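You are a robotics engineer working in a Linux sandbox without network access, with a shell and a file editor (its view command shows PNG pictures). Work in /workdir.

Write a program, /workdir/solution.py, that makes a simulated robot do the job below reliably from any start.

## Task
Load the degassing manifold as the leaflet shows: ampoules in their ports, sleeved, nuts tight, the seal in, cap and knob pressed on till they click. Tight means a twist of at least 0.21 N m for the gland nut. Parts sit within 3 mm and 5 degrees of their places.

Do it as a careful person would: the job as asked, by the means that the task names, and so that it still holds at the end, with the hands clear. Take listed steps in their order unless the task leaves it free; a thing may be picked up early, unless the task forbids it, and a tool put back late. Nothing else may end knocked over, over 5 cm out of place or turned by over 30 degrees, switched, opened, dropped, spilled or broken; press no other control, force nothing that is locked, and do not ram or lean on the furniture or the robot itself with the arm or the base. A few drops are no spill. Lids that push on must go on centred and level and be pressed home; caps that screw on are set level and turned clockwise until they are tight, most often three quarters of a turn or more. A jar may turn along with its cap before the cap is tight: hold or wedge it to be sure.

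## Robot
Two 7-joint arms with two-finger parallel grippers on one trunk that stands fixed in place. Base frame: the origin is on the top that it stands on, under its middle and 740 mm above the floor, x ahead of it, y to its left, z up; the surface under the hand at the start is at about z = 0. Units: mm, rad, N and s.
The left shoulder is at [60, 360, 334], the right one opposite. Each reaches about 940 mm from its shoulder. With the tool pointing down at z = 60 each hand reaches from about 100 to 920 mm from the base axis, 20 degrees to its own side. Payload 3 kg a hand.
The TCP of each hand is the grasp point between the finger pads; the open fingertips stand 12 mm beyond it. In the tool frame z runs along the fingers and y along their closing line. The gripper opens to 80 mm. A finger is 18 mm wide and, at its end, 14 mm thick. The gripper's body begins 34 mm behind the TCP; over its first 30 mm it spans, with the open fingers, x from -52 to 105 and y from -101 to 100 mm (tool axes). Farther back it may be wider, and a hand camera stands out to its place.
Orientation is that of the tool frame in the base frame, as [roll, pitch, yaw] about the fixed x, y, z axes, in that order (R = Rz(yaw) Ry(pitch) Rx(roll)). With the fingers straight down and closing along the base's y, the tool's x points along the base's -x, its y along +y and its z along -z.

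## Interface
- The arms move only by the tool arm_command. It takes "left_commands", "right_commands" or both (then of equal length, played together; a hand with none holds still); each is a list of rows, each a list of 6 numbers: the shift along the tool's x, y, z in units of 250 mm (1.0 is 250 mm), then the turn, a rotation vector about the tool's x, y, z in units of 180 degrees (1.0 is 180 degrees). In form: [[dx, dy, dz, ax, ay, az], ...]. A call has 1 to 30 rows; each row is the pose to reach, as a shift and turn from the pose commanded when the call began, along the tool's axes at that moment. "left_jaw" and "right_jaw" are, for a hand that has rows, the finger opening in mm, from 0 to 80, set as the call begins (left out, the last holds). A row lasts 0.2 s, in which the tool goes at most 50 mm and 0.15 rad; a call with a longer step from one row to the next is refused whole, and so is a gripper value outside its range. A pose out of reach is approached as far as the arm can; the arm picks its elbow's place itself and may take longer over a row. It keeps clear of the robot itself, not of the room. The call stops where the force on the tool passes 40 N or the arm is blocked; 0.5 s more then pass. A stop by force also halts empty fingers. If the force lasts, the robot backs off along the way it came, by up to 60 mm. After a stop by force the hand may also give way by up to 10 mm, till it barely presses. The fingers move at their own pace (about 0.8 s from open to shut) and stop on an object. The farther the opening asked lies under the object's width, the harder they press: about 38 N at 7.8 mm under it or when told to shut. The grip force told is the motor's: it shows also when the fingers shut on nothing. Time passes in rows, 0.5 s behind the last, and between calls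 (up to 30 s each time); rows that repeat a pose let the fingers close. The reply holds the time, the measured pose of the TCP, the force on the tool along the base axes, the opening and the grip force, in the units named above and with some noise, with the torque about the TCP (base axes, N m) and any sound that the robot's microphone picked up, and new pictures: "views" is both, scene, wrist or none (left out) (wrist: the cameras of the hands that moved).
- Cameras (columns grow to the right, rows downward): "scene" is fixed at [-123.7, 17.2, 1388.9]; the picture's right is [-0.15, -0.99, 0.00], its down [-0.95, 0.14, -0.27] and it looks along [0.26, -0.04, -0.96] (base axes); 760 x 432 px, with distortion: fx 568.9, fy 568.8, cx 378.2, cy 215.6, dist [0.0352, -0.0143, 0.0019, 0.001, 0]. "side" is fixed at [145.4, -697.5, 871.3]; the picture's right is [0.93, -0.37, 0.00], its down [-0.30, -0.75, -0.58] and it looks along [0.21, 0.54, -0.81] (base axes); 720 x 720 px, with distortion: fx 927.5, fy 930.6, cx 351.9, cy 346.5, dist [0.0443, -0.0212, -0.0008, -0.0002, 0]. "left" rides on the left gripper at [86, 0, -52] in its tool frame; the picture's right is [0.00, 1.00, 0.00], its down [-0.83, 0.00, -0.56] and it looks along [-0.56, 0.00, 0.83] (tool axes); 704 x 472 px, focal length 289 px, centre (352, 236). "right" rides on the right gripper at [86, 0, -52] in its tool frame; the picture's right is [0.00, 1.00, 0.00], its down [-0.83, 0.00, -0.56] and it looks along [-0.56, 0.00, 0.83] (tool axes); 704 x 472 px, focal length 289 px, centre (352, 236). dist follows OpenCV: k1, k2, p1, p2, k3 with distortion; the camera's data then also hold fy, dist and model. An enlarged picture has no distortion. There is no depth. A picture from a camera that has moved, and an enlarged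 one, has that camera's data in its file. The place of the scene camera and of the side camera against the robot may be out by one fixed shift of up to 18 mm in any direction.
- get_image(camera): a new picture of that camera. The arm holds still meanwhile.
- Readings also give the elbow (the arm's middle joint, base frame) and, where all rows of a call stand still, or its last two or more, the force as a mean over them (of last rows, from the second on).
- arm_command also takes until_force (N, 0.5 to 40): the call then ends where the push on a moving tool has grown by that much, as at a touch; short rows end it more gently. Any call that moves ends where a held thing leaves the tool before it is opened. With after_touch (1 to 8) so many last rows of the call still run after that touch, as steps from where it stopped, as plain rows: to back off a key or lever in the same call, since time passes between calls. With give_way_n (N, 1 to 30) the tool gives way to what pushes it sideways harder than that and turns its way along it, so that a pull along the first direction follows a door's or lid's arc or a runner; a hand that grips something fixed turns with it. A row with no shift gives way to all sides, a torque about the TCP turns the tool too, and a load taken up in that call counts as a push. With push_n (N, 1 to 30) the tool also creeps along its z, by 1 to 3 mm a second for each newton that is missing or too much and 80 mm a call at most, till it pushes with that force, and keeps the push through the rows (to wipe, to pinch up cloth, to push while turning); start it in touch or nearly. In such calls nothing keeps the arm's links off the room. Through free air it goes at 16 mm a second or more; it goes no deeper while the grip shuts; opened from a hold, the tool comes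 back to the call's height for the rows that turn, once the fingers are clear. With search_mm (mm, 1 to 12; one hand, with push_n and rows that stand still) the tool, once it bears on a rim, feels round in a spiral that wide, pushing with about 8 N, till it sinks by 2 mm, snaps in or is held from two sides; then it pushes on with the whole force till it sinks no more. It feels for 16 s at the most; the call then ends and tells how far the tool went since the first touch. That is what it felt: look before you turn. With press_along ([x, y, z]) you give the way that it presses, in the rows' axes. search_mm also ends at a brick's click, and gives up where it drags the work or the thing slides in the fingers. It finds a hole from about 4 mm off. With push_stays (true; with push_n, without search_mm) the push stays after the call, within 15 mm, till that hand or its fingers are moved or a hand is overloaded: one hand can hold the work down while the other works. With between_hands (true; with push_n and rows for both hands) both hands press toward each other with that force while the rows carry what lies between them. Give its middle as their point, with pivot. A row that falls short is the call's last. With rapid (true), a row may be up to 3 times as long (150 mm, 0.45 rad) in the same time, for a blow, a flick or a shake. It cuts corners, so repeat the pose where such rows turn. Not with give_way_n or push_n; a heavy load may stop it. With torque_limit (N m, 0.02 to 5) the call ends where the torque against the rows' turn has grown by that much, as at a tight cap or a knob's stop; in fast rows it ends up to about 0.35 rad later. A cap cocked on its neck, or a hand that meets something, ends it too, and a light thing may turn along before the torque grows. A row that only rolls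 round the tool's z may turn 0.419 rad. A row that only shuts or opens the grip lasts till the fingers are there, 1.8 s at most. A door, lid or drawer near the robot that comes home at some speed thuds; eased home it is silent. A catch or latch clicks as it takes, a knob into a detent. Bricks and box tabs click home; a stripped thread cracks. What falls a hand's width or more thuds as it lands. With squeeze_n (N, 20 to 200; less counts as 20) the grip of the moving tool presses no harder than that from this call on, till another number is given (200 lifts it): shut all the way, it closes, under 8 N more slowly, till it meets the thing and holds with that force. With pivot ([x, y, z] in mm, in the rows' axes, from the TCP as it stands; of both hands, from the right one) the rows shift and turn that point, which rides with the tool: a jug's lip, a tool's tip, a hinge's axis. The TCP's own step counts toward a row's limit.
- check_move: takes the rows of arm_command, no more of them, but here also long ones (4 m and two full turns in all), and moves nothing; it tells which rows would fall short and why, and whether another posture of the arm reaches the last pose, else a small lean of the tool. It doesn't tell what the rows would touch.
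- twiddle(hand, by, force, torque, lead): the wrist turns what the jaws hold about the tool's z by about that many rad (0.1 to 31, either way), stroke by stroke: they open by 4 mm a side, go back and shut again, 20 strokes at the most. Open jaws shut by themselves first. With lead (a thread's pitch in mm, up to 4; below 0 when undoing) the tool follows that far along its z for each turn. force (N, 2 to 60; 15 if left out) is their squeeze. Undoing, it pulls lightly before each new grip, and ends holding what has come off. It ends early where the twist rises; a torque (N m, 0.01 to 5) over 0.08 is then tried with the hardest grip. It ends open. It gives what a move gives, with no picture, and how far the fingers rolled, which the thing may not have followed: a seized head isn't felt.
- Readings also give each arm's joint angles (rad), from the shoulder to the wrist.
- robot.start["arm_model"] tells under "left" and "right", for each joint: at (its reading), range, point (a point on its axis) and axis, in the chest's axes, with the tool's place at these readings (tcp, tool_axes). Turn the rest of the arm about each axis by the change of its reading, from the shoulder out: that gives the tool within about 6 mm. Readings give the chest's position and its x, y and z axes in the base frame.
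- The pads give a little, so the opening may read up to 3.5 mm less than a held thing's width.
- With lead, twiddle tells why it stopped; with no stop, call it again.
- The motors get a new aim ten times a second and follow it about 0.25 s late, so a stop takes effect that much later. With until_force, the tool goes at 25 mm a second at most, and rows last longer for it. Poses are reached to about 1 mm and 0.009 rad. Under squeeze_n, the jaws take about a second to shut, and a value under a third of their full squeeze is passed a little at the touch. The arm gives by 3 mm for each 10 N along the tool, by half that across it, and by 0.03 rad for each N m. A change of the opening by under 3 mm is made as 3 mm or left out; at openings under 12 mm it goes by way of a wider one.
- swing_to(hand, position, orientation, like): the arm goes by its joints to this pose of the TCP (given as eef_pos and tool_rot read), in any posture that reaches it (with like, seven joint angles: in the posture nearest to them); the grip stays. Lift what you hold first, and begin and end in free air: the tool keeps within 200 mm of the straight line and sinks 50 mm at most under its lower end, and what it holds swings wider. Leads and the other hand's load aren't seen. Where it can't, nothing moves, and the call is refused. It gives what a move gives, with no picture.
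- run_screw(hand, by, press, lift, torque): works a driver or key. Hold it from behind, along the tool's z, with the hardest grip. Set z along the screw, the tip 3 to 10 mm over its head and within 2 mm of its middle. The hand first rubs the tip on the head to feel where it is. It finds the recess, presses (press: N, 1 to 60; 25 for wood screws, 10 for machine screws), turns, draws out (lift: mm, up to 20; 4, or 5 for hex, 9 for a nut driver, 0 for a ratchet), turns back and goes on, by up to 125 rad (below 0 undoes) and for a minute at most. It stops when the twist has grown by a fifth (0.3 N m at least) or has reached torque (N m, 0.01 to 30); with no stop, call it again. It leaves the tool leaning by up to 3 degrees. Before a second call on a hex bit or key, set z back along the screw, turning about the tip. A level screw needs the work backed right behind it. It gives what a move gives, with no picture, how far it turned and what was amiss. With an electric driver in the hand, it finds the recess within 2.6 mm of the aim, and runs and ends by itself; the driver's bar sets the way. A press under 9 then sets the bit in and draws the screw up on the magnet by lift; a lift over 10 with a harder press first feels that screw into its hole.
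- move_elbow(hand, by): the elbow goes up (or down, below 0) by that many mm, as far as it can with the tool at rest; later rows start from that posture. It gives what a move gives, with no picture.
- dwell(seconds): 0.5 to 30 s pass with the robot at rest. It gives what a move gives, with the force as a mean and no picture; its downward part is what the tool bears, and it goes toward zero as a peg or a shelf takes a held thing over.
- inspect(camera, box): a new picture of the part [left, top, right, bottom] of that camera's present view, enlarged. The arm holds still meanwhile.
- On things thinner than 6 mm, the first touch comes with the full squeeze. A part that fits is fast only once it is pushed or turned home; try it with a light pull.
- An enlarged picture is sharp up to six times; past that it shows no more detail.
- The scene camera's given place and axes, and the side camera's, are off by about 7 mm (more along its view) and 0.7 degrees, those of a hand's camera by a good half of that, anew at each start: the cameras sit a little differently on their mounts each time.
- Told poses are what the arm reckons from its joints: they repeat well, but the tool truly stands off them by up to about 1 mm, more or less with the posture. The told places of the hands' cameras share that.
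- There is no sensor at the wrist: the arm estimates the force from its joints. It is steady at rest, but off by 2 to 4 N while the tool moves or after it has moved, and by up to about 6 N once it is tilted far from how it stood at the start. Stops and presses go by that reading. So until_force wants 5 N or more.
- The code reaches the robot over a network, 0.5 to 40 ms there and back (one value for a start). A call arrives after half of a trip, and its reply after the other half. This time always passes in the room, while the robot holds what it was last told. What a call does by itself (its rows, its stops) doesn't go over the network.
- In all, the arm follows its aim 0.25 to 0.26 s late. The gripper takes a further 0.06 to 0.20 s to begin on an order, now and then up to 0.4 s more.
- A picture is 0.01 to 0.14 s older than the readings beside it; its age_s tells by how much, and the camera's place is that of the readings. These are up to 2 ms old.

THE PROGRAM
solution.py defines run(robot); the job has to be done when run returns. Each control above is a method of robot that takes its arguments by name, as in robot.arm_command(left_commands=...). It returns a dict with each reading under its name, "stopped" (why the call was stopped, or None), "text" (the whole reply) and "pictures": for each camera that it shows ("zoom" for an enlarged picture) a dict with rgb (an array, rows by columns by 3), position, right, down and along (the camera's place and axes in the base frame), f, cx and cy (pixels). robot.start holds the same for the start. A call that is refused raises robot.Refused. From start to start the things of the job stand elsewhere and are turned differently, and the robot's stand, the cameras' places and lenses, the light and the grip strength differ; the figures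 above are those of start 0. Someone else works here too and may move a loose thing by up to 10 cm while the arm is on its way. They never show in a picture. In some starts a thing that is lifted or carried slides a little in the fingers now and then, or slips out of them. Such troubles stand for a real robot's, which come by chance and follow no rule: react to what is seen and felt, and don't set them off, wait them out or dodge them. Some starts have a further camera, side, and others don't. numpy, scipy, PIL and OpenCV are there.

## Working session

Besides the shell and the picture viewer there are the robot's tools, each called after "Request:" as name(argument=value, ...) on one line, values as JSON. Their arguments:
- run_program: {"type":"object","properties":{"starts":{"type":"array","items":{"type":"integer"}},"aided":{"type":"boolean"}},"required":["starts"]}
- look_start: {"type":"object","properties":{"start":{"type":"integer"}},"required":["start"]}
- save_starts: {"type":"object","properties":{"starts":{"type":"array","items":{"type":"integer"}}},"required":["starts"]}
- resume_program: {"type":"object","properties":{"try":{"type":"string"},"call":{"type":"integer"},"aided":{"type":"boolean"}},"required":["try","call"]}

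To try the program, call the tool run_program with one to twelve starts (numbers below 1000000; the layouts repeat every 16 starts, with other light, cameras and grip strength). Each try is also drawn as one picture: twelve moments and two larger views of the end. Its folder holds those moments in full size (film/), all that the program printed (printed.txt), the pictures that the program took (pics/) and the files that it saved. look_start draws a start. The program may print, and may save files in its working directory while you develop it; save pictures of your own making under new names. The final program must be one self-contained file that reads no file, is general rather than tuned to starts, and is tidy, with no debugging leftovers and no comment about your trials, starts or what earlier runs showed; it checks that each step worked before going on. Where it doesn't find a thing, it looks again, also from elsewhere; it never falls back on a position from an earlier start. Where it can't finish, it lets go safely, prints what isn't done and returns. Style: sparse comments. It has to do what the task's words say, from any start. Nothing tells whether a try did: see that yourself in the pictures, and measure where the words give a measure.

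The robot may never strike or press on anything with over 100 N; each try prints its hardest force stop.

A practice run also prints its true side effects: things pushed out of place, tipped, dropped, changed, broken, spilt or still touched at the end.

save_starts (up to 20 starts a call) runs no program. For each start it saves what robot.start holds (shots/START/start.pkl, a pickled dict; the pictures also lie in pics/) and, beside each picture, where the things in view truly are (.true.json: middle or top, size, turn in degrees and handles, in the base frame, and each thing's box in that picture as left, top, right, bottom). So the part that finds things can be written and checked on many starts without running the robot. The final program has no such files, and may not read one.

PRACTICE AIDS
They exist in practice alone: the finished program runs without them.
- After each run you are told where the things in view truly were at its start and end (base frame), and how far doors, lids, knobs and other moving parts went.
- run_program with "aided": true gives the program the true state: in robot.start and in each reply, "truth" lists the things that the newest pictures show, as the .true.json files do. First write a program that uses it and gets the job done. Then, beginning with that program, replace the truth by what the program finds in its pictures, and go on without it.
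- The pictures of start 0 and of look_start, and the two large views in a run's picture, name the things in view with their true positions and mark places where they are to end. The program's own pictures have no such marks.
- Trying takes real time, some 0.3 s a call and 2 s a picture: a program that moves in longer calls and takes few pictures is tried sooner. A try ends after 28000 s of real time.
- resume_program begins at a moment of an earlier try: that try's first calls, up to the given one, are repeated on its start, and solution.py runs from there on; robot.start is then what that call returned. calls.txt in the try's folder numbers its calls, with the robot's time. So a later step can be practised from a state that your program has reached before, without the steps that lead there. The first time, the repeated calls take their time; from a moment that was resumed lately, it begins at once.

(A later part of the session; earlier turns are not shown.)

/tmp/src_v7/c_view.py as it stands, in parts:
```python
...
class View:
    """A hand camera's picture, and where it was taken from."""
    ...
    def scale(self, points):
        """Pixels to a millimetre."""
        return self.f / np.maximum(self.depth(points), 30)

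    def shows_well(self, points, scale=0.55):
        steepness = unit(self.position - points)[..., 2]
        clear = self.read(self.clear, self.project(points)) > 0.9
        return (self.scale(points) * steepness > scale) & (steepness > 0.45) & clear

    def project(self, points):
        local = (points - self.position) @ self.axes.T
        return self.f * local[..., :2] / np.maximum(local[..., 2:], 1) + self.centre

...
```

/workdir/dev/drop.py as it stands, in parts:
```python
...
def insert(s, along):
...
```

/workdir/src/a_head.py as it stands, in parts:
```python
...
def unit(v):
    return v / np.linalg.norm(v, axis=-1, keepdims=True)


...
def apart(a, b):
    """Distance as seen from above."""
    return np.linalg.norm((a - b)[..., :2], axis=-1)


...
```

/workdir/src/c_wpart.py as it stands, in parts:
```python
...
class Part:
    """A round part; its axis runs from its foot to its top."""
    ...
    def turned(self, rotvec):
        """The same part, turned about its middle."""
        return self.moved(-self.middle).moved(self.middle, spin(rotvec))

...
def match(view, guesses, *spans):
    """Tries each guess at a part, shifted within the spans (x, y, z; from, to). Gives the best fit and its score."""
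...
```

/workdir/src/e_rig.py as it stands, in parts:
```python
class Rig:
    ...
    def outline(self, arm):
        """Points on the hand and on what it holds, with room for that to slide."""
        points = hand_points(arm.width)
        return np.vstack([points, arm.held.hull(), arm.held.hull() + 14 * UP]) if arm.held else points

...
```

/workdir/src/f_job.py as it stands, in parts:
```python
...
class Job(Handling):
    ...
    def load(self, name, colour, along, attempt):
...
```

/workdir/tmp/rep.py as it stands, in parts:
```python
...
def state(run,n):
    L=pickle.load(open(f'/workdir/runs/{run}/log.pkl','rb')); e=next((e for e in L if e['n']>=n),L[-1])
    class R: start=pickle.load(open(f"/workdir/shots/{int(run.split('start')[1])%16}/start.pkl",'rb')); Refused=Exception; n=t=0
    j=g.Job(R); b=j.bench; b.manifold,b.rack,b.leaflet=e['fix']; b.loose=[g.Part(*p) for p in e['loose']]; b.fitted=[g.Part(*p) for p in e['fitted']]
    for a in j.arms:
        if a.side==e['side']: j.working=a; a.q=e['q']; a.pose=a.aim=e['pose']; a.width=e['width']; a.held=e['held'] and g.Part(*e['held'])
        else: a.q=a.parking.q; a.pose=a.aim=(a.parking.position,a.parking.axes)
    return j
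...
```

Request:
run_program(starts=[3,4,11,21,22,8], aided=true)

```text
start 3: the program ran to its end; ended at 7128 s after 3482 calls; force stops 3, the hardest at 40 N; side effects: none; picture: runs/050_start3/film.png
truly, at the start (base frame, mm): green banded ampoule middle [456.0, -21.0, 32.0], turned -90.0 degrees; seal sleeve middle [253.0, 252.0, 6.0], turned 124.0 degrees; red banded ampoule middle [456.0, 63.0, 32.0], turned -90.0 degrees; seal sleeve middle [523.0, 264.0, 6.0], turned -138.0 degrees; yellow banded ampoule middle [456.0, -63.0, 32.0], turned -90.0 degrees; seal sleeve middle [171.0, -35.0, 6.0], turned 100.0 degrees; blue banded ampoule middle [456.0, 21.0, 32.0], turned -90.0 degrees; seal sleeve middle [234.0, 387.0, 6.0], turned 77.0 degrees; port seal middle [344.0, 288.0, 6.0], turned -172.0 degrees; gland nut middle [191.0, -155.0, 12.0], turned -37.0 degrees; gland nut middle [429.0, -193.0, 12.0], turned 25.0 degrees; gland nut middle [246.0, -322.0, 12.0], turned -71.0 degrees; gland nut middle [455.0, -253.0, 12.0], turned -22.0 degrees; port cap middle [494.0, -110.0, 10.0], turned 153.0 degrees; vent knob middle [348.0, -332.0, 9.0], turned -160.0 degrees; manifold leaflet middle [630.0, 0.0, 133.0], turned -90.0 degrees
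truly, at the end (base frame, mm): green banded ampoule middle [334.0, 94.0, 70.0], turned -90.0 degrees; seal sleeve middle [334.0, 94.0, 60.0], turned 123.0 degrees; red banded ampoule middle [334.0, 32.0, 70.0], turned -107.0 degrees; seal sleeve middle [308.0, 23.0, 20.0], turned 89.0 degrees; yellow banded ampoule middle [333.0, -30.0, 70.0], turned -76.0 degrees; seal sleeve middle [333.0, -30.0, 60.0], turned 137.0 degrees; blue banded ampoule middle [333.0, -92.0, 70.0], turned -106.0 degrees; seal sleeve middle [334.0, 32.0, 60.0], turned 118.0 degrees; port seal middle [335.0, 156.0, 60.0], turned 178.0 degrees; gland nut middle [333.0, -30.0, 58.0], turned -161.0 degrees; gland nut middle [332.0, -92.0, 58.0], turned 70.0 degrees; gland nut middle [334.0, 32.0, 58.0], turned -48.0 degrees; gland nut middle [334.0, 94.0, 58.0], turned -12.0 degrees; port cap middle [720.0, 409.0, 18.0], turned -23.0 degrees; vent knob middle [350.0, -130.0, 47.0], turned -143.0 degrees
GAVEUP ('sleeve', 'white', -93) the sleeve is out of reach
GAVEUP ('cap', 'blue', 155) the cap has been moved
GAVEUP ('knob', 'orange', -155) cannot find

start 4: the program ran to its end; ended at 1824 s after 1062 calls; force stops 0; side effects: none; picture: runs/050_start4/film.png
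truly, at the start (base frame, mm): green banded ampoule middle [456.0, -21.0, 32.0], turned -90.0 degrees; seal sleeve middle [205.0, -4.0, 6.0], turned -144.0 degrees; red banded ampoule middle [456.0, 63.0, 32.0], turned -90.0 degrees; seal sleeve middle [449.0, 374.0, 6.0], turned -94.0 degrees; yellow banded ampoule middle [456.0, -63.0, 32.0], turned -90.0 degrees; seal sleeve middle [370.0, 381.0, 6.0], turned -37.0 degrees; blue banded ampoule middle [456.0, 21.0, 32.0], turned -90.0 degrees; seal sleeve middle [256.0, 311.0, 6.0], turned 21.0 degrees; port seal middle [289.0, 387.0, 6.0], turned 9.0 degrees; gland nut middle [421.0, -278.0, 12.0], turned 176.0 degrees; gland nut middle [496.0, -90.0, 12.0], turned 94.0 degrees; gland nut middle [284.0, -298.0, 12.0], turned -179.0 degrees; gland nut middle [303.0, -429.0, 12.0], turned -165.0 degrees; port cap middle [150.0, 85.0, 10.0], turned 163.0 degrees; vent knob middle [213.0, -303.0, 9.0], turned 145.0 degrees; manifold leaflet middle [630.0, 0.0, 133.0], turned -90.0 degrees
truly, at the end (base frame, mm): green banded ampoule middle [337.0, 93.0, 70.0], turned -75.0 degrees; seal sleeve middle [336.0, 31.0, 60.0], turned -163.0 degrees; red banded ampoule middle [336.0, 31.0, 70.0], turned -84.0 degrees; seal sleeve middle [336.0, -31.0, 60.0], turned 175.0 degrees; yellow banded ampoule middle [336.0, -31.0, 70.0], turned -90.0 degrees; seal sleeve middle [322.0, 64.0, 44.0], turned -97.0 degrees; blue banded ampoule middle [336.0, -93.0, 70.0], turned -105.0 degrees; seal sleeve middle [336.0, 94.0, 60.0], turned -9.0 degrees; port seal middle [336.0, 156.0, 60.0], turned -6.0 degrees; gland nut middle [401.0, 42.0, 16.0], turned -42.0 degrees; gland nut middle [336.0, 93.0, 58.0], turned 132.0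 degrees; gland nut middle [336.0, -31.0, 58.0], turned 163.0 degrees; gland nut middle [336.0, 31.0, 58.0], turned -161.0 degrees; port cap middle [336.0, 155.0, 59.0], turned -56.0 degrees; vent knob middle [335.0, -155.0, 63.0], turned -155.0 degrees
GAVEUP ('sleeve', 'white', -93) the sleeve is out of reach
GAVEUP ('nut', 'brass', -93) the nut has been moved

start 11: the program ran to its end; ended at 1720 s after 1028 calls; force stops 0; side effects: none; picture: runs/050_start11/film.png
truly, at the start (base frame, mm): green banded ampoule middle [456.0, -21.0, 32.0], turned -90.0 degrees; seal sleeve middle [149.0, 163.0, 6.0], turned 148.0 degrees; red banded ampoule middle [456.0, 63.0, 32.0], turned -90.0 degrees; seal sleeve middle [250.0, 151.0, 6.0], turned -32.0 degrees; yellow banded ampoule middle [456.0, -63.0, 32.0], turned -90.0 degrees; seal sleeve middle [434.0, 186.0, 6.0], turned 126.0 degrees; blue banded ampoule middle [456.0, 21.0, 32.0], turned -90.0 degrees; seal sleeve middle [290.0, 283.0, 6.0], turned -124.0 degrees; port seal middle [228.0, 68.0, 6.0], turned 76.0 degrees; gland nut middle [322.0, -251.0, 12.0], turned -166.0 degrees; gland nut middle [231.0, -146.0, 12.0], turned -58.0 degrees; gland nut middle [218.0, -228.0, 12.0], turned 111.0 degrees; gland nut middle [425.0, -233.0, 12.0], turned -148.0 degrees; port cap middle [426.0, 370.0, 10.0], turned -168.0 degrees; vent knob middle [397.0, -420.0, 9.0], turned 133.0 degrees; manifold leaflet middle [603.0, -20.0, 133.0], turned -96.0 degrees
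truly, at the end (base frame, mm): 
GAVEUP ('sleeve', 'white', -93) the sleeve is out of reach

start 21: the program ran to its end; ended at 2415 s after 1374 calls; force stops 2, the hardest at 40 N; side effects: none; picture: runs/050_start21/film.png
truly, at the start (base frame, mm): green banded ampoule middle [456.0, 129.0, 32.0], turned -90.0 degrees; seal sleeve middle [168.0, 158.0, 6.0], turned 159.0 degrees; red banded ampoule middle [456.0, 213.0, 32.0], turned -90.0 degrees; seal sleeve middle [429.0, 483.0, 6.0], turned 5.0 degrees; yellow banded ampoule middle [456.0, 87.0, 32.0], turned -90.0 degrees; seal sleeve middle [238.0, 261.0, 6.0], turned 138.0 degrees; blue banded ampoule middle [456.0, 171.0, 32.0], turned -90.0 degrees; seal sleeve middle [483.0, 321.0, 6.0], turned 20.0 degrees; port seal middle [216.0, 481.0, 6.0], turned -79.0 degrees; gland nut middle [466.0, -8.0, 12.0], turned 133.0 degrees; gland nut middle [310.0, -139.0, 12.0], turned -97.0 degrees; gland nut middle [410.0, -173.0, 12.0], turned 136.0 degrees; gland nut middle [209.0, -150.0, 12.0], turned 176.0 degrees; port cap middle [431.0, 372.0, 10.0], turned 78.0 degrees; vent knob middle [501.0, -100.0, 9.0], turned 72.0 degrees; manifold leaflet middle [630.0, 150.0, 133.0], turned -90.0 degrees
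truly, at the end (base frame, mm): green banded ampoule middle [336.0, 244.0, 70.0], turned -75.0 degrees; seal sleeve middle [315.0, 106.0, 44.0], turned -90.0 degrees; red banded ampoule middle [335.0, 181.0, 70.0], turned -90.0 degrees; seal sleeve middle [335.0, 121.0, 60.0], turned -43.0 degrees; yellow banded ampoule middle [335.0, 121.0, 70.0], turned -76.0 degrees; seal sleeve middle [336.0, 244.0, 60.0], turned 122.0 degrees; blue banded ampoule middle [334.0, 58.0, 70.0], turned -94.0 degrees; seal sleeve middle [335.0, 182.0, 60.0], turned -22.0 degrees; port seal middle [336.0, 305.0, 60.0], turned 49.0 degrees; gland nut middle [336.0, 244.0, 58.0], turned -173.0 degrees; gland nut middle [335.0, 182.0, 58.0], turned -117.0 degrees; gland nut middle [334.0, 58.0, 58.0], turned 38.0 degrees; gland nut middle [335.0, 120.0, 61.0], turned -65.0 degrees; port cap middle [186.0, 151.0, 10.0], turned 146.0 degrees; vent knob middle [333.0, -4.0, 63.0], turned 22.0 degrees
GAVEUP ('sleeve', 'white', -93) the sleeve is out of reach
GAVEUP ('cap', 'blue', 155) the cap has been moved

start 22: the program ran to its end; ended at 5613 s after 2308 calls; force stops 2, the hardest at 40 N; side effects: none; picture: runs/050_start22/film.png
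truly, at the start (base frame, mm): green banded ampoule middle [456.0, -121.0, 32.0], turned -90.0 degrees; seal sleeve middle [490.0, -86.0, 6.0], turned 106.0 degrees; red banded ampoule middle [456.0, -37.0, 32.0], turned -90.0 degrees; seal sleeve middle [270.0, 261.0, 6.0], turned -17.0 degrees; yellow banded ampoule middle [456.0, -163.0, 32.0], turned -90.0 degrees; seal sleeve middle [495.0, -7.0, 6.0], turned 60.0 degrees; blue banded ampoule middle [456.0, -79.0, 32.0], turned -90.0 degrees; seal sleeve middle [195.0, -53.0, 6.0], turned 100.0 degrees; port seal middle [468.0, 73.0, 6.0], turned -46.0 degrees; gland nut middle [240.0, -114.0, 12.0], turned 65.0 degrees; gland nut middle [482.0, -324.0, 12.0], turned -4.0 degrees; gland nut middle [421.0, -200.0, 12.0], turned -91.0 degrees; gland nut middle [181.0, -231.0, 12.0], turned -79.0 degrees; port cap middle [463.0, 293.0, 10.0], turned 82.0 degrees; vent knob middle [219.0, -420.0, 9.0], turned 125.0 degrees; manifold leaflet middle [630.0, -112.0, 133.0], turned -90.0 degrees
truly, at the end (base frame, mm): green banded ampoule middle [336.0, -7.0, 70.0], turned -120.0 degrees; seal sleeve middle [335.0, -131.0, 60.0], turned -40.0 degrees; red banded ampoule middle [335.0, -68.0, 70.0], turned -105.0 degrees; seal sleeve middle [335.0, -69.0, 60.0], turned -1.0 degrees; yellow banded ampoule middle [335.0, -131.0, 70.0], turned -88.0 degrees; seal sleeve middle [336.0, -7.0, 60.0], turned 15.0 degrees; blue banded ampoule middle [335.0, -193.0, 70.0], turned -105.0 degrees; seal sleeve middle [350.0, -39.0, 44.0], turned 108.0 degrees; port seal middle [335.0, 55.0, 60.0], turned 6.0 degrees; gland nut middle [335.0, -69.0, 58.0], turned -2.0 degrees; gland nut middle [335.0, -131.0, 58.0], turned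 15.0 degrees; gland nut middle [419.0, -93.0, 15.0], turned 19.0 degrees; gland nut middle [336.0, -7.0, 58.0], turned -93.0 degrees; port cap middle [336.0, 55.0, 59.0], turned -132.0 degrees; vent knob middle [335.0, -255.0, 63.0], turned 102.0 degrees
GAVEUP ('sleeve', 'white', -93) the sleeve is out of reach
GAVEUP ('nut', 'brass', -93) the nut was not in the fingers

start 8: the program ran to its end; ended at 3266 s after 1676 calls; force stops 0; side effects: none; picture: runs/050_start8/film.png
truly, at the start (base frame, mm): green banded ampoule middle [456.0, -21.0, 32.0], turned -90.0 degrees; seal sleeve middle [421.0, 93.0, 6.0], turned -155.0 degrees; red banded ampoule middle [456.0, 63.0, 32.0], turned -90.0 degrees; seal sleeve middle [154.0, 239.0, 6.0], turned 47.0 degrees; yellow banded ampoule middle [456.0, -63.0, 32.0], turned -90.0 degrees; seal sleeve middle [330.0, 325.0, 6.0], turned 149.0 degrees; blue banded ampoule middle [456.0, 21.0, 32.0], turned -90.0 degrees; seal sleeve middle [286.0, 387.0, 6.0], turned -23.0 degrees; port seal middle [170.0, 377.0, 6.0], turned -176.0 degrees; gland nut middle [492.0, -219.0, 12.0], turned -156.0 degrees; gland nut middle [181.0, -134.0, 12.0], turned -88.0 degrees; gland nut middle [168.0, -38.0, 12.0], turned -65.0 degrees; gland nut middle [307.0, -343.0, 12.0], turned 178.0 degrees; port cap middle [210.0, 93.0, 10.0], turned -147.0 degrees; vent knob middle [459.0, -300.0, 9.0], turned 172.0 degrees; manifold leaflet middle [613.0, 84.0, 133.0], turned -94.0 degrees
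truly, at the end (base frame, mm): green banded ampoule middle [329.0, 94.0, 70.0], turned -58.0 degrees; seal sleeve middle [331.0, 31.0, 60.0], turned 174.0 degrees; red banded ampoule middle [330.0, 32.0, 70.0], turned -59.0 degrees; seal sleeve middle [311.0, 40.0, 44.0], turned -29.0 degrees; yellow banded ampoule middle [332.0, -30.0, 70.0], turned -59.0 degrees; seal sleeve middle [328.0, 94.0, 60.0], turned 136.0 degrees; blue banded ampoule middle [333.0, -92.0, 70.0], turned -119.0 degrees; seal sleeve middle [332.0, -30.0, 60.0], turned -22.0 degrees; port seal middle [327.0, 156.0, 60.0], turned -120.0 degrees; gland nut middle [329.0, 94.0, 58.0], turned -138.0 degrees; gland nut middle [330.0, 32.0, 61.0], turned -24.0 degrees; gland nut middle [331.0, -30.0, 58.0], turned -60.0 degrees; gland nut middle [333.0, -92.0, 58.0], turned 69.0 degrees; port cap middle [327.0, 156.0, 59.0], turned 115.0 degrees; vent knob middle [334.0, -154.0, 63.0], turned 48.0 degrees
GAVEUP ('sleeve', 'white', -93) the sleeve is out of reach
```

```bash
cd /workdir; for s in 3 4 11 21 22 8; do echo "== $s"; grep -E "DROP|GAVEUP|MISHAP| free | put |FAILED" runs/050_start$s/out.txt | grep -v "dropped$" | sed -E 's/ <(left|right) cost ([0-9.]+) at [^z]*z \[([^]]*)\].*open ([0-9.]+)>/ \1 z[\3] o\4/; s/MISHAP load [0-9]+ //; s/ +/ /g; s/^[0-9]+ ([0-9]+)\.[0-9] /\1 /' | awk '/DROP/{f=1} f' | grep -v " put " | awk '{k=$0; sub(/^[0-9]+ /,"",k); if(k!=p) print; p=k}' | cut -c1-110 | head -42; done > tmp/o.txt; wc tmp/o.txt; head -c 14000 tmp/o.txt
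```

```text
  197  2376 11473 tmp/o.txt
== 3
216 DROP ('sleeve', 31) [ -6. 10. 144.]
749 the sleeve is out of reach
1141 GAVEUP ('sleeve', 'white', -93) the sleeve is out of reach
1241 DROP ('nut', 31) [ -5. 3. 148.]
2345 the nut does not come tight
2681 the nut did not go home
2857 free <brass nut [340.1 6.6 44.5] [ 0.2 -0.39 0.9 ]> right z[-0.1 -0.14 -0.98] o80
2863 the nut has been moved
2863 free <brass nut [339.4 1.9 38. ] [0. 0. 1.]> right z[-0.1 -0.14 -0.98] o80
2869 the nut has been moved
2869 free <brass nut [339.7 10.7 44.5] [ 0.01 -0.43 0.9 ]> left z[-0.1 0.14 -0.98] o80
2878 the nut has been moved
3865 free <brass nut [338.8 2.7 38. ] [0. 0. 1.]> left z[-0.1 0.14 -0.98] o80
3873 the nut has been moved
3878 the nut is out of reach
3878 free <brass nut [339.3 2.3 38. ] [0. 0. 1.]> right z[-0.1 -0.14 -0.98] o80
3922 DROP ('nut', -93) [ -6. -50. 148.]
4008 the nut has been moved
4008 free <brass nut [ 153.3 -125.7 15. ] [-0.27 -0.96 0. ]> <right cost -2.8 at [ 151. -134. 71.] z [-0.15 -0
4036 free <brass nut [187.6 64.8 15. ] [-0.26 -0.97 0. ]> <left cost -18.1 at [183. 49. 71.] z [ 0.2 0.76 -0.6
4160 DROP ('seal', 155) [-10. 175. 138.]
4205 DROP ('cap', 155) [ -2. 175. 138.]
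4243 free <blue cap [285.7 63.6 28. ] [1. 0.01 0. ]> right z[ 0.81 -0.11 -0.58] o80
4250 the cap has been moved
4341 free <blue cap [ 382.5 -128.3 18. ] [-1. 0. 0.]> right z[-0.56 -0.07 -0.83] o80
4350 the cap has been moved
4431 free <blue cap [315.1 104.9 28. ] [-1. -0.01 0. ]> <right cost -15.4 at [298. 105. 134.] z [ 0.78 0. -0.6
4437 the cap has been moved
4482 free <blue cap [284.1 54.7 28. ] [1. 0.01 0. ]> right z[ 0.78 -0.11 -0.62] o80
4488 the cap has been moved
4664 free <blue cap [387.7 27. 28. ] [-1. -0. 0.]> <right cost -2.9 at [381. 27. 134.] z [-0.56 -0. -0.83] y [
4669 the cap has been moved
4798 free <blue cap [315.7 162.4 28. ] [-1. -0. 0.]> right z[ 0.45 -0.35 -0.82] o80
4805 the cap has been moved
4823 free <blue cap [335.9 182.2 18. ] [-0.01 1. 0. ]> right z[-0.14 -0.27 -0.95] o80
4834 the cap has been moved
4834 GAVEUP ('cap', 'blue', 155) the cap has been moved
4856 DROP ('knob', -155) [ 14. -131. 138.]
5823 free <orange knob [353.7 -56.5 53. ] [-1. 0.02 0. ]> left z[-0.12 0.13 -0.98] o80
5829 the knob has been moved
6191 the knob is out of reach
6191 free <orange knob [355.2 4.5 53. ] [-1. 0.01 0. ]> left z[-0.11 0.14 -0.98] o80
== 4
278 DROP ('sleeve', 31) [-15. 63. 144.]
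442 the sleeve is out of reach
473 GAVEUP ('sleeve', 'white', -93) the sleeve is out of reach
487 the part slipped out of the fingers
598 DROP ('nut', 31) [ -4. 59. 148.]
633 the part slipped out of the fingers
820 free <brass nut [405. 42.2 23. ] [ 0. 0. -1.]> left z[-0.43 0. -0.9 ] o46.0
826 the nut has been moved
852 free <brass nut [404.3 41.9 27.2] [-0.43 -0.01 -0.9 ]> left z[ 0. 0. -1.] o46.0
858 the nut has been moved
858 free <brass nut [399.4 56.3 15. ] [ 0.25 -0.97 0. ]> left z[-0.42 -0.11 -0.9 ] o39.0
868 the nut has been moved
890 free <brass nut [404.4 42. 27.2] [-0.43 -0.01 -0.9 ]> left z[ 0. 0. -1.] o46.0
895 the nut has been moved
895 free <brass nut [406.3 33.2 15. ] [-0.3 0.95 0. ]> left z[-0.41 -0.13 -0.9 ] o31.0
905 the nut has been moved
923 free <brass nut [404.5 42. 23. ] [ 0. 0. -1.]> right z[-0.43 0. -0.9 ] o46.0
932 the nut has been moved
955 GAVEUP ('nut', 'brass', -93) the nut has been moved
978 DROP ('seal', 155) [ -9. 127. 138.]
1540 DROP ('cap', 155) [ 1. 123. 138.]
1549 free <blue cap [464.2 285.9 20. ] [ 0. 0. -1.]> right z[-0.2 0.49 -0.85] o52.0
1578 free <blue cap [192.5 182.9 18. ] [-0.71 -0.71 0. ]> <right cost -15.7 at [182. 173. 74.] z [ 0.55 0.55 -
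1586 the cap has been moved
1586 free <blue cap [182. 169.7 18. ] [0.71 0.7 0. ]> <right cost -17.9 at [191. 179. 74.] z [-0.31 -0.31 -0.9
1622 the cap has been moved
1622 free <blue cap [187.3 175.4 20. ] [ 0. 0. -1.]> right z[-0.42 -0.32 -0.85] o52.0
1654 free <blue cap [192.5 182.9 18. ] [-0.71 -0.71 0. ]> <right cost -15.7 at [182. 173. 74.] z [ 0.55 0.55 -
1676 the part slipped out of the fingers
1689 free <blue cap [207.4 76.3 20. ] [ 0. 0. -1.]> right z[-0. -0.53 -0.85] o52.0
1721 free <blue cap [190.4 109.5 18. ] [-0.5 -0.87 0. ]> <left cost -17.4 at [183. 97. 74.] z [ 0.38 0.65 -0.6
1791 DROP ('knob', -155) [ -30. -175. 138.]
== 11
180 DROP ('sleeve', 31) [-12. -2. 144.]
317 the sleeve is out of reach
907 GAVEUP ('sleeve', 'white', -93) the sleeve is out of reach
1017 DROP ('nut', 31) [-22. -2. 148.]
1219 free <brass nut [265.5 -2.9 23. ] [ 0. 0. -1.]> left z[ 0.79 0.21 -0.58] o58.0
1247 free <brass nut [191.6 -84.5 15. ] [-0.5 0.87 0. ]> <right cost -17.0 at [184. -71. 71.] z [ 0.34 -0.59 -
1257 the nut has been moved
1268 free <brass nut [185.2 -83.5 15. ] [ 0.38 -0.93 0. ]> <left cost -18.0 at [191. -99. 71.] z [-0.3 0.73 -0
1303 the nut has been moved
1303 free <brass nut [ 186.5 -100.5 23. ] [ 0. 0. -1.]> left z[-0.14 0.51 -0.85] o46.0
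1334 free <brass nut [ 191.6 -109.5 15. ] [-0.5 0.87 0. ]> <left cost -15.3 at [185. -98. 71.] z [ 0.15 -0.26 
1377 DROP ('nut', -93) [-12. -51. 148.]
1388 the nut has been moved
1388 free <brass nut [155.4 -75.3 15. ] [ 0.27 -0.96 0. ]> <left cost -18.1 at [159. -89. 71.] z [-0.12 0.42 -
1520 DROP ('seal', 155) [ -9. 175. 138.]
1565 DROP ('cap', 155) [ 4. 175. 138.]
1576 free <blue cap [357.3 225.5 20. ] [ 0. 0. -1.]> right z[-0.14 -0.51 -0.85] o52.0
1614 free <blue cap [201.9 148.2 18. ] [0.97 0.26 0. ]> <right cost -15.6 at [215. 152. 74.] z [-0.55 -0.14 -0
1682 DROP ('knob', -155) [ -9. -175. 138.]
== 21
209 DROP ('sleeve', 31) [ 0. -10. 144.]
309 the sleeve is out of reach
342 GAVEUP ('sleeve', 'white', -93) the sleeve is out of reach
443 DROP ('nut', 31) [ -1. 55. 148.]
1688 the left arm was held up
1717 free <brass nut [346.1 224.1 53. ] [ 0.02 -1. 0. ]> right z[-0.08 -0.15 -0.98] o80
1723 the nut has been moved
1723 free <brass nut [345.5 203.3 53. ] [-0.08 1. 0. ]> right z[-0.08 -0.15 -0.98] o80
1747 free <brass nut [191.8 166.7 15. ] [-0.51 0.86 0. ]> <right cost -1.8 at [188. 174. 71.] z [-0.29 0.48 -0
1775 free <brass nut [169. 159.7 15. ] [-0.71 -0.71 0. ]> <right cost -15.2 at [160. 150. 71.] z [ 0.21 0.21 -
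1823 DROP ('nut', -93) [ 2. -57. 148.]
1837 free <brass nut [ 525.9 -126.9 15. ] [0.97 0.25 0. ]> <left cost -0.2 at [ 535. -124. 71.] z [ 0.29 0.07 
1848 the nut has been moved
1848 free <brass nut [ 548.5 -120.5 15. ] [-0.95 -0.31 0. ]> <left cost -16.1 at [ 536. -125. 71.] z [ 0.28 0.
1977 DROP ('seal', 155) [-34. 121. 138.]
1985 free <brown seal [300.1 271.9 10. ] [0. 0. 1.]> right z[ 0.3 0. -0.96] o44.0
2033 free <blue cap [431.4 372.1 0. ] [0. 0. 1.]> right z[ 0.27 0.11 -0.96] o52.0
2073 DROP ('cap', 155) [ 2. 175. 138.]
2087 free <blue cap [323. 405.5 20. ] [ 0. 0. -1.]> right z[-0.38 0.38 -0.85] o52.0
2119 free <blue cap [202.1 149.3 18. ] [0.97 0.26 0. ]> <right cost -3.3 at [208. 151. 74.] z [ 0.54 0.15 -0.8
2124 the cap has been moved
2124 free <blue cap [217.7 154.9 18. ] [-0.97 -0.24 0. ]> <right cost -18.1 at [203. 151. 74.] z [ 0.76 0.19 -
2129 the cap has been moved
2129 free <blue cap [198.6 150.5 18. ] [0.97 0.26 0. ]> <right cost -3.3 at [205. 152. 74.] z [ 0.55 0.15 -0.8
2134 the cap has been moved
2134 free <blue cap [217.9 155.5 18. ] [-0.97 -0.26 0. ]> <right cost -18.0 at [204. 152. 74.] z [ 0.76 0.2 -0
2162 the cap has been moved
2162 free <blue cap [188.5 156.9 20. ] [ 0. 0. -1.]> right z[-0.27 -0.46 -0.85] o52.0
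2190 free <blue cap [202.1 149.3 18. ] [0.97 0.26 0. ]> <right cost -3.3 at [208. 151. 74.] z [ 0.55 0.15 -0.8
2194 the cap has been moved
2194 free <blue cap [216.9 157.8 18. ] [-0.96 -0.26 0. ]> <right cost -18.0 at [203. 154. 74.] z [ 0.76 0.21 -
2221 the cap has been moved
2221 free <blue cap [189.4 152.3 20. ] [ 0. 0. -1.]> right z[-0.27 -0.46 -0.85] o52.0
2249 free <blue cap [202.1 149.3 18. ] [0.97 0.26 0. ]> <right cost -3.3 at [208. 151. 74.] z [ 0.54 0.15 -0.8
2253 the cap has been moved
2253 free <blue cap [218.9 153.7 18. ] [-0.96 -0.28 0. ]> <right cost -18.0 at [205. 150. 74.] z [ 0.75 0.22 -
2281 the cap has been moved
2281 GAVEUP ('cap', 'blue', 155) the cap has been moved
2298 DROP ('knob', -155) [ 4. -175. 138.]
2326 the part slipped out of the fingers
== 22
199 DROP ('sleeve', 31) [ 15. 62. 144.]
235 the sleeve has been moved
587 the sleeve is out of reach
658 the sleeve has been moved
791 the sleeve is out of reach
817 GAVEUP ('sleeve', 'white', -93) the sleeve is out of reach
918 DROP ('nut', 31) [ 1. 11. 148.]
1376 the nut did not go home
1657 free <brass nut [342.7 -92.5 53. ] [-0.05 -1. 0. ]> right z[-0.1 -0.14 -0.98] o80
1662 the nut has been moved
2088 free <brass nut [338.4 -92.4 53. ] [-1. 0.01 0. ]> left z[ 0.12 0.12 -0.98] o80
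2098 the nut has been moved
3003 free <brass nut [346.8 -89.2 53. ] [-0.29 -0.96 0. ]> right z[-0.09 -0.15 -0.98] o80
3009 the nut has been moved
3331 free <brass nut [346.8 -88.9 53. ] [-0.29 -0.96 0. ]> right z[-0.09 -0.15 -0.98] o80
3337 the nut has been moved
3342 the nut is out of reach
3986 free <brass nut [338.7 -92.7 53. ] [-1. 0. 0.]> left z[ 0.12 0.12 -0.98] o80
3995 the nut has been moved
4258 free <brass nut [347.4 -89.8 53. ] [-0.3 -0.96 0. ]> right z[-0.09 -0.15 -0.98] o80
4265 the nut has been moved
5004 free <brass nut [ 340.7 -111.9 53. ] [0.27 0.96 0. ]> right z[-0.09 -0.15 -0.98] o80
5011 the nut has been moved
5272 free <brass nut [346.9 -89.6 53. ] [-0.28 -0.96 0. ]> right z[-0.08 -0.15 -0.98] o80
5287 the nut was not in the fingers
5287 GAVEUP ('nut', 'brass', -93) the nut was not in the fingers
5305 DROP ('seal', 155) [ 15. 113. 138.]
5349 DROP ('cap', 155) [ 21. 175. 138.]
5358 free <blue cap [406.9 119.5 20. ] [ 0. 0. -1.]> right z[-0.42 -0.32 -0.85] o52.0
5390 free <blue cap [241.2 158.9 18. ] [-0.5 -0.87 0. ]> <left cost -17.6 at [234. 146. 74.] z [ 0.39 0.68 -0.
5467 DROP ('knob', -155) [ -14. -175. 138.]
5481 free <orange knob [ 316. -313.9 22.9] [ 0.02 0.78 -0.62]> right z[ 0.02 0.68 -0.73] o46.0
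5491 the knob has been moved
5491 free <orange knob [ 315.5 -301.6 11.7] [ 0. -0.78 0.62]> <right cost -16.3 at [ 316. -316. 73.] z [-0. 0.
5523 the knob has been moved
5523 free <orange knob [460.1 73.5 18. ] [ 0. 0. -1.]> left z[ 0.21 -0.79 -0.58] o58.0
5562 free <orange knob [475.3 144.9 15. ] [-0.96 -0.28 0. ]> <left cost -16.9 at [462. 141. 71.] z [ 0.72 0.21
== 8
253 DROP ('sleeve', 31) [ -8. 10. 144.]
347 the sleeve is out of reach
872 free <white sleeve [-99.6 -15.4 10. ] [-1. -0.03 0. ]> <right cost -16.4 at [-113. -16. 73.] z [ 0.81 0.03
877 the sleeve has been moved
1132 the sleeve is out of reach
1147 GAVEUP ('sleeve', 'white', -93) the sleeve is out of reach
1246 DROP ('nut', 31) [-12. 59. 148.]
1692 the nut did not go home
1769 there is no room to turn the nut
1962 free <brass nut [323.9 58. 38. ] [0. 0. 1.]> right z[ 0.08 -0.15 -0.98] o80
2008 DROP ('nut', -93) [ -6. -58. 148.]
2019 free <brass nut [262.5 -32.4 15. ] [-0.9 -0.44 0. ]> <left cost -17.6 at [248. -40. 71.] z [ 0.7 0.35 -0.
2149 DROP ('seal', 155) [ -3. 175. 138.]
2198 DROP ('cap', 155) [ 3. 135. 138.]
3115 free <blue cap [335.1 117.9 56. ] [0.3 0.95 0. ]> right z[ 0.03 -0.31 -0.95] o80
3126 the cap has been moved
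3126 free <blue cap [341.2 137.2 56. ] [-0.32 -0.95 0. ]> right z[ 0.03 -0.31 -0.95] o80
3153 free <blue cap [211.7 154.6 18. ] [-0.92 -0.38 0. ]> <right cost -16.8 at [198. 149. 74.] z [ 0.69 0.29 -
3160 the cap has been moved
3160 free <blue cap [214.5 146.1 18. ] [-0.87 -0.49 0. ]> <right cost -16.7 at [202. 139. 74.] z [ 0.59 0.34 -
3232 DROP ('knob', -155) [ -2. -113. 138.]
```

```bash
cd /workdir && awk '$2>443 && $2<1720' runs/050_start21/out.txt | grep -vE "  swing| w [0-9]" | sed -E 's/ +/ /g' | awk '{k=$3; if(k=="gaze"){g++; next} if(g){print "   gaze x" g; g=0} print}' | cut -c1-150 | head -40
cat > tmp/flip.py <<'EOF'
import sys,glob; sys.path.insert(0,'/workdir/tmp')
from rep import *
import cv2,re
def view_of(e,j):
    arm=next(a for a in j.arms if a.side==e['side']); arm.pose=e['pose']; arm.width=e['width']; arm.cast=e['cast']; arm.mount=e['mount']
    pic=dict(e['pic']); pic['rgb']=cv2.imdecode(pic['rgb'],1); return g.View(pic,arm),pic['rgb']
if __name__=='__main__':
  tiles=[]
  for run in sorted(glob.glob('/workdir/runs/050_*')):
    run=run.split('/')[-1]; L=pickle.load(open(f'/workdir/runs/{run}/log.pkl','rb')); j=state(run,100)
    for l in open(f'/workdir/runs/{run}/out.txt'):
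        m=re.match(r'(\d+) \S+ put <(\w+) (\w+) \[([^\]]*)\] \[([^\]]*)\]',l)
        if not m: continue
        p=g.Part(m.group(3),m.group(2),np.array(m.group(4).split(),float),g.unit(np.array(m.group(5).split(),float)))
        if not p.lying or p.kind not in g.ONE_WAY_UP: continue
        e=next(e for e in L if e['n']>int(m.group(1)) and e['by']=='approach'); v,rgb=view_of(e,j)
        sc=[g.match(v,[q.turned(t*g.UP) for t in np.linspace(-.3,.3,7)],(-10,10),(-10,10),(0,0))[1] for q in (p,p.flipped)]
        print(run,e['n'],p.kind,np.round(sc,2),'eye.axis',round(g.unit(v.position-p.middle)@p.axis,2))
        x,y=v.project(p.middle).astype(int); tiles.append(cv2.resize(rgb[max(y-60,0):y+60,max(x-60,0):x+60],(160,160))[...,::-1])
  while len(tiles)%7: tiles.append(tiles[0]*0)
  cv2.imwrite('/workdir/tmp/o.png',np.vstack([np.hstack(tiles[i:i+7]) for i in range(0,len(tiles),7)]))
EOF
python3 tmp/flip.py
```

```text
313 443.9 DROP ('nut', 31) [ -1. 55. 148.]
313 443.9 MISHAP load 0 dropped
313 443.9 == load nut brass 31 1 cpu 82.1
   gaze x1
316 446.4 again <white sleeve [ 70.6 293.8 10. ] [0.72 0.7 0. ]> missing [('nut', 'brass')]
   gaze x2
322 480.9 again <white sleeve [ 70.3 293.6 10. ] [0.71 0.7 0. ]> missing []
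   gaze x1
325 486.3 again <brass nut [384.7 204.5 26. ] [-0.78 -0.01 -0.62]> missing []
   gaze x2
332 493.4 again <white sleeve [ 70.4 294. 10. ] [0.72 0.7 0. ]> missing [('nut', 'brass')]
   gaze x2
339 522.4 again <white sleeve [ 70.8 293.4 10. ] [0.72 0.7 0. ]> missing [('nut', 'brass')]
   gaze x2
346 544.7 again <white sleeve [ 70.9 293.9 10. ] [0.72 0.69 0. ]> missing [('nut', 'brass')]
   gaze x2
355 577.6 again <white sleeve [ 70.7 293.9 10. ] [0.72 0.7 0. ]> missing [('nut', 'brass')]
   gaze x2
366 601.0 again <white sleeve [ 70.7 293.8 10. ] [0.71 0.71 0. ]> missing [('nut', 'brass')]
   gaze x2
376 628.2 again <white sleeve [ 79.3 302.4 10. ] [-0.72 -0.69 0. ]> missing [('nut', 'brass')]
   gaze x2
386 657.2 again <white sleeve [ 79.3 302.5 10. ] [-0.72 -0.69 0. ]> missing [('nut', 'brass')]
   gaze x2
396 676.4 again <white sleeve [ 79.2 301.6 10. ] [-0.72 -0.7 0. ]> missing [('nut', 'brass')]
   gaze x2
407 702.5 again <white sleeve [ 79.2 302.1 10. ] [-0.73 -0.69 0. ]> missing [('nut', 'brass')]
   gaze x2
419 724.1 again <white sleeve [ 79.2 302. 10. ] [-0.72 -0.7 0. ]> missing [('nut', 'brass')]
   gaze x2
431 754.9 again <white sleeve [ 79.3 302.4 10. ] [-0.71 -0.7 0. ]> missing [('nut', 'brass')]
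   gaze x2
440 777.5 again <white sleeve [ 79.5 302.2 10. ] [-0.73 -0.69 0. ]> missing [('nut', 'brass')]
   gaze x3
447 806.2 again <white sleeve [ 70.3 293.6 10. ] [0.71 0.7 0. ]> missing [('nut', 'brass')]
   gaze x3
460 850.7 again <white sleeve [ 70.4 294.3 10. ] [0.72 0.69 0. ]> missing [('nut', 'brass')]
   gaze x4
478 879.6 again <white sleeve [ 70.6 293.9 10. ] [0.72 0.7 0. ]> missing [('nut', 'brass')]
   gaze x2
050_start11 709 nut [-0.13 -0.14] eye.axis -0.13
050_start11 760 nut [0.94 0.37] eye.axis 0.78
050_start11 955 cap [1.09 0.88] eye.axis -0.23
050_start21 932 nut [0.91 0.78] eye.axis 0.25
050_start21 949 nut [1.05 0.47] eye.axis 0.78
050_start21 1185 cap [0.95 0.99] eye.axis 0.25
050_start21 1229 cap [0.95 1.03] eye.axis 0.24
050_start21 1267 cap [0.95 0.94] eye.axis 0.25
050_start22 2167 cap [0.88 0.88] eye.axis -0.05
050_start22 2276 knob [1.16 0.87] eye.axis -0.1
050_start3 2058 nut [1.24 1.2 ] eye.axis -0.06
050_start4 908 cap [0.93 0.91] eye.axis -0.03
050_start4 953 cap [0.87 0.89] eye.axis -0.03
050_start4 990 cap [0.93 0.93] eye.axis -0.07
050_start8 1600 cap [1.01 0.8 ] eye.axis -0.08
```

View /workdir/tmp/o.png

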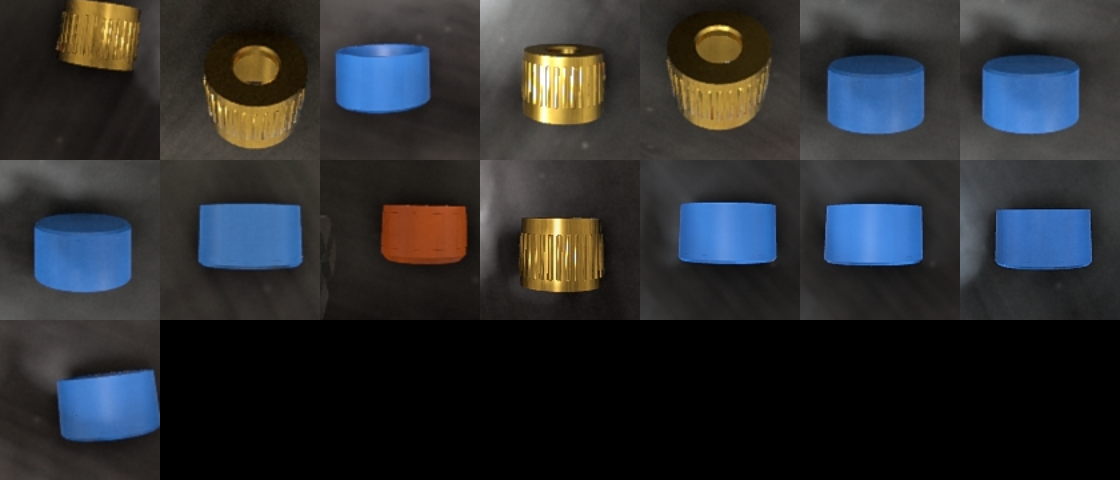

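```bash
cd /workdir && cat > tmp/ph.py <<'EOF'
import sys,glob; sys.path.insert(0,'/workdir/tmp')
from flip import *
tiles=[]
for run,lo,hi,P in (('050_start21',316,360,(75,298,10)),('050_start8',400,700,(-106,-15,10)),('050_start3',1900,2900,(295,63,28)),('050_start3',2900,3400,(345,-56,53)),('050_start4',400,560,(402,42,16))):
    L=pickle.load(open(f'/workdir/runs/{run}/log.pkl','rb')); j=state(run,100); P=np.array(P,float); k=0
    for e0,e in zip(L,L[1:]):
        if lo<e0['n']<hi and k<3:
            ps=[g.Part(*p) for p in e['loose']]; ps=[p for p in ps if g.apart(p.middle,P)<14]
            if not ps: continue
            v,rgb=view_of(e0,j)
            if not v.shows_well(P[None],1.0)[0]: continue
            p=ps[0]; s=g.match(v,[p],(-2,2),(-2,2),(0,0))[1]
            if s<.4: continue
            print(run,e0['n'],e0['by'],p,round(s,2)); k+=1
            x,y=v.project(p.middle).astype(int); r=int(45*v.scale(P)); im=cv2.copyMakeBorder(rgb,300,300,300,300,0)[y+300-r:y+300+r,x+300-r:x+300+r]; im=cv2.resize(im,(240,240))[...,::-1].copy()
            for u,w in (v.project(p.outline(v.position)[0][:,:3])-[x-r,y-r])*120/r: cv2.circle(im,(int(u),int(w)),1,(0,0,255),-1)
            tiles.append(im)
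while len(tiles)%5: tiles.append(tiles[0]*0)
cv2.imwrite('/workdir/tmp/o.png',np.vstack([np.hstack(tiles[i:i+5]) for i in range(0,len(tiles),5)]))
EOF
python3 tmp/ph.py
```

```text
050_start21 319 gaze <white sleeve [ 70.3 293.6  10. ] [0.71 0.7  0.  ]> 0.58
050_start21 325 gaze <white sleeve [ 70.4 294.   10. ] [0.72 0.7  0.  ]> 0.58
050_start21 335 gaze <white sleeve [ 70.8 293.4  10. ] [0.72 0.7  0.  ]> 0.56
050_start8 468 gaze <white sleeve [-96.3  -5.1  10. ] [-0.99 -0.14  0.  ]> 0.89
050_start8 471 gaze <white sleeve [-99.6 -15.4  10. ] [-1.   -0.03  0.  ]> 0.75
050_start3 2210 gaze <blue cap [285.7  63.6  28. ] [1.   0.01 0.  ]> 0.6
050_start3 2329 gaze <blue cap [282.5  53.8  18. ] [ 1.   -0.01  0.  ]> 0.65
050_start3 2336 gaze <blue cap [284.1  54.7  28. ] [1.   0.01 0.  ]> 0.66
050_start3 2963 gaze <orange knob [353.7 -56.5  53. ] [-1.    0.02  0.  ]> 0.52
050_start4 403 gaze <brass nut [404.9  42.1  23. ] [ 0.  0. -1.]> 0.83
050_start4 425 gaze <brass nut [405.   42.2  23. ] [ 0.  0. -1.]> 0.88
050_start4 439 go_over <brass nut [405.   42.2  23. ] [ 0.  0. -1.]> 0.59
```

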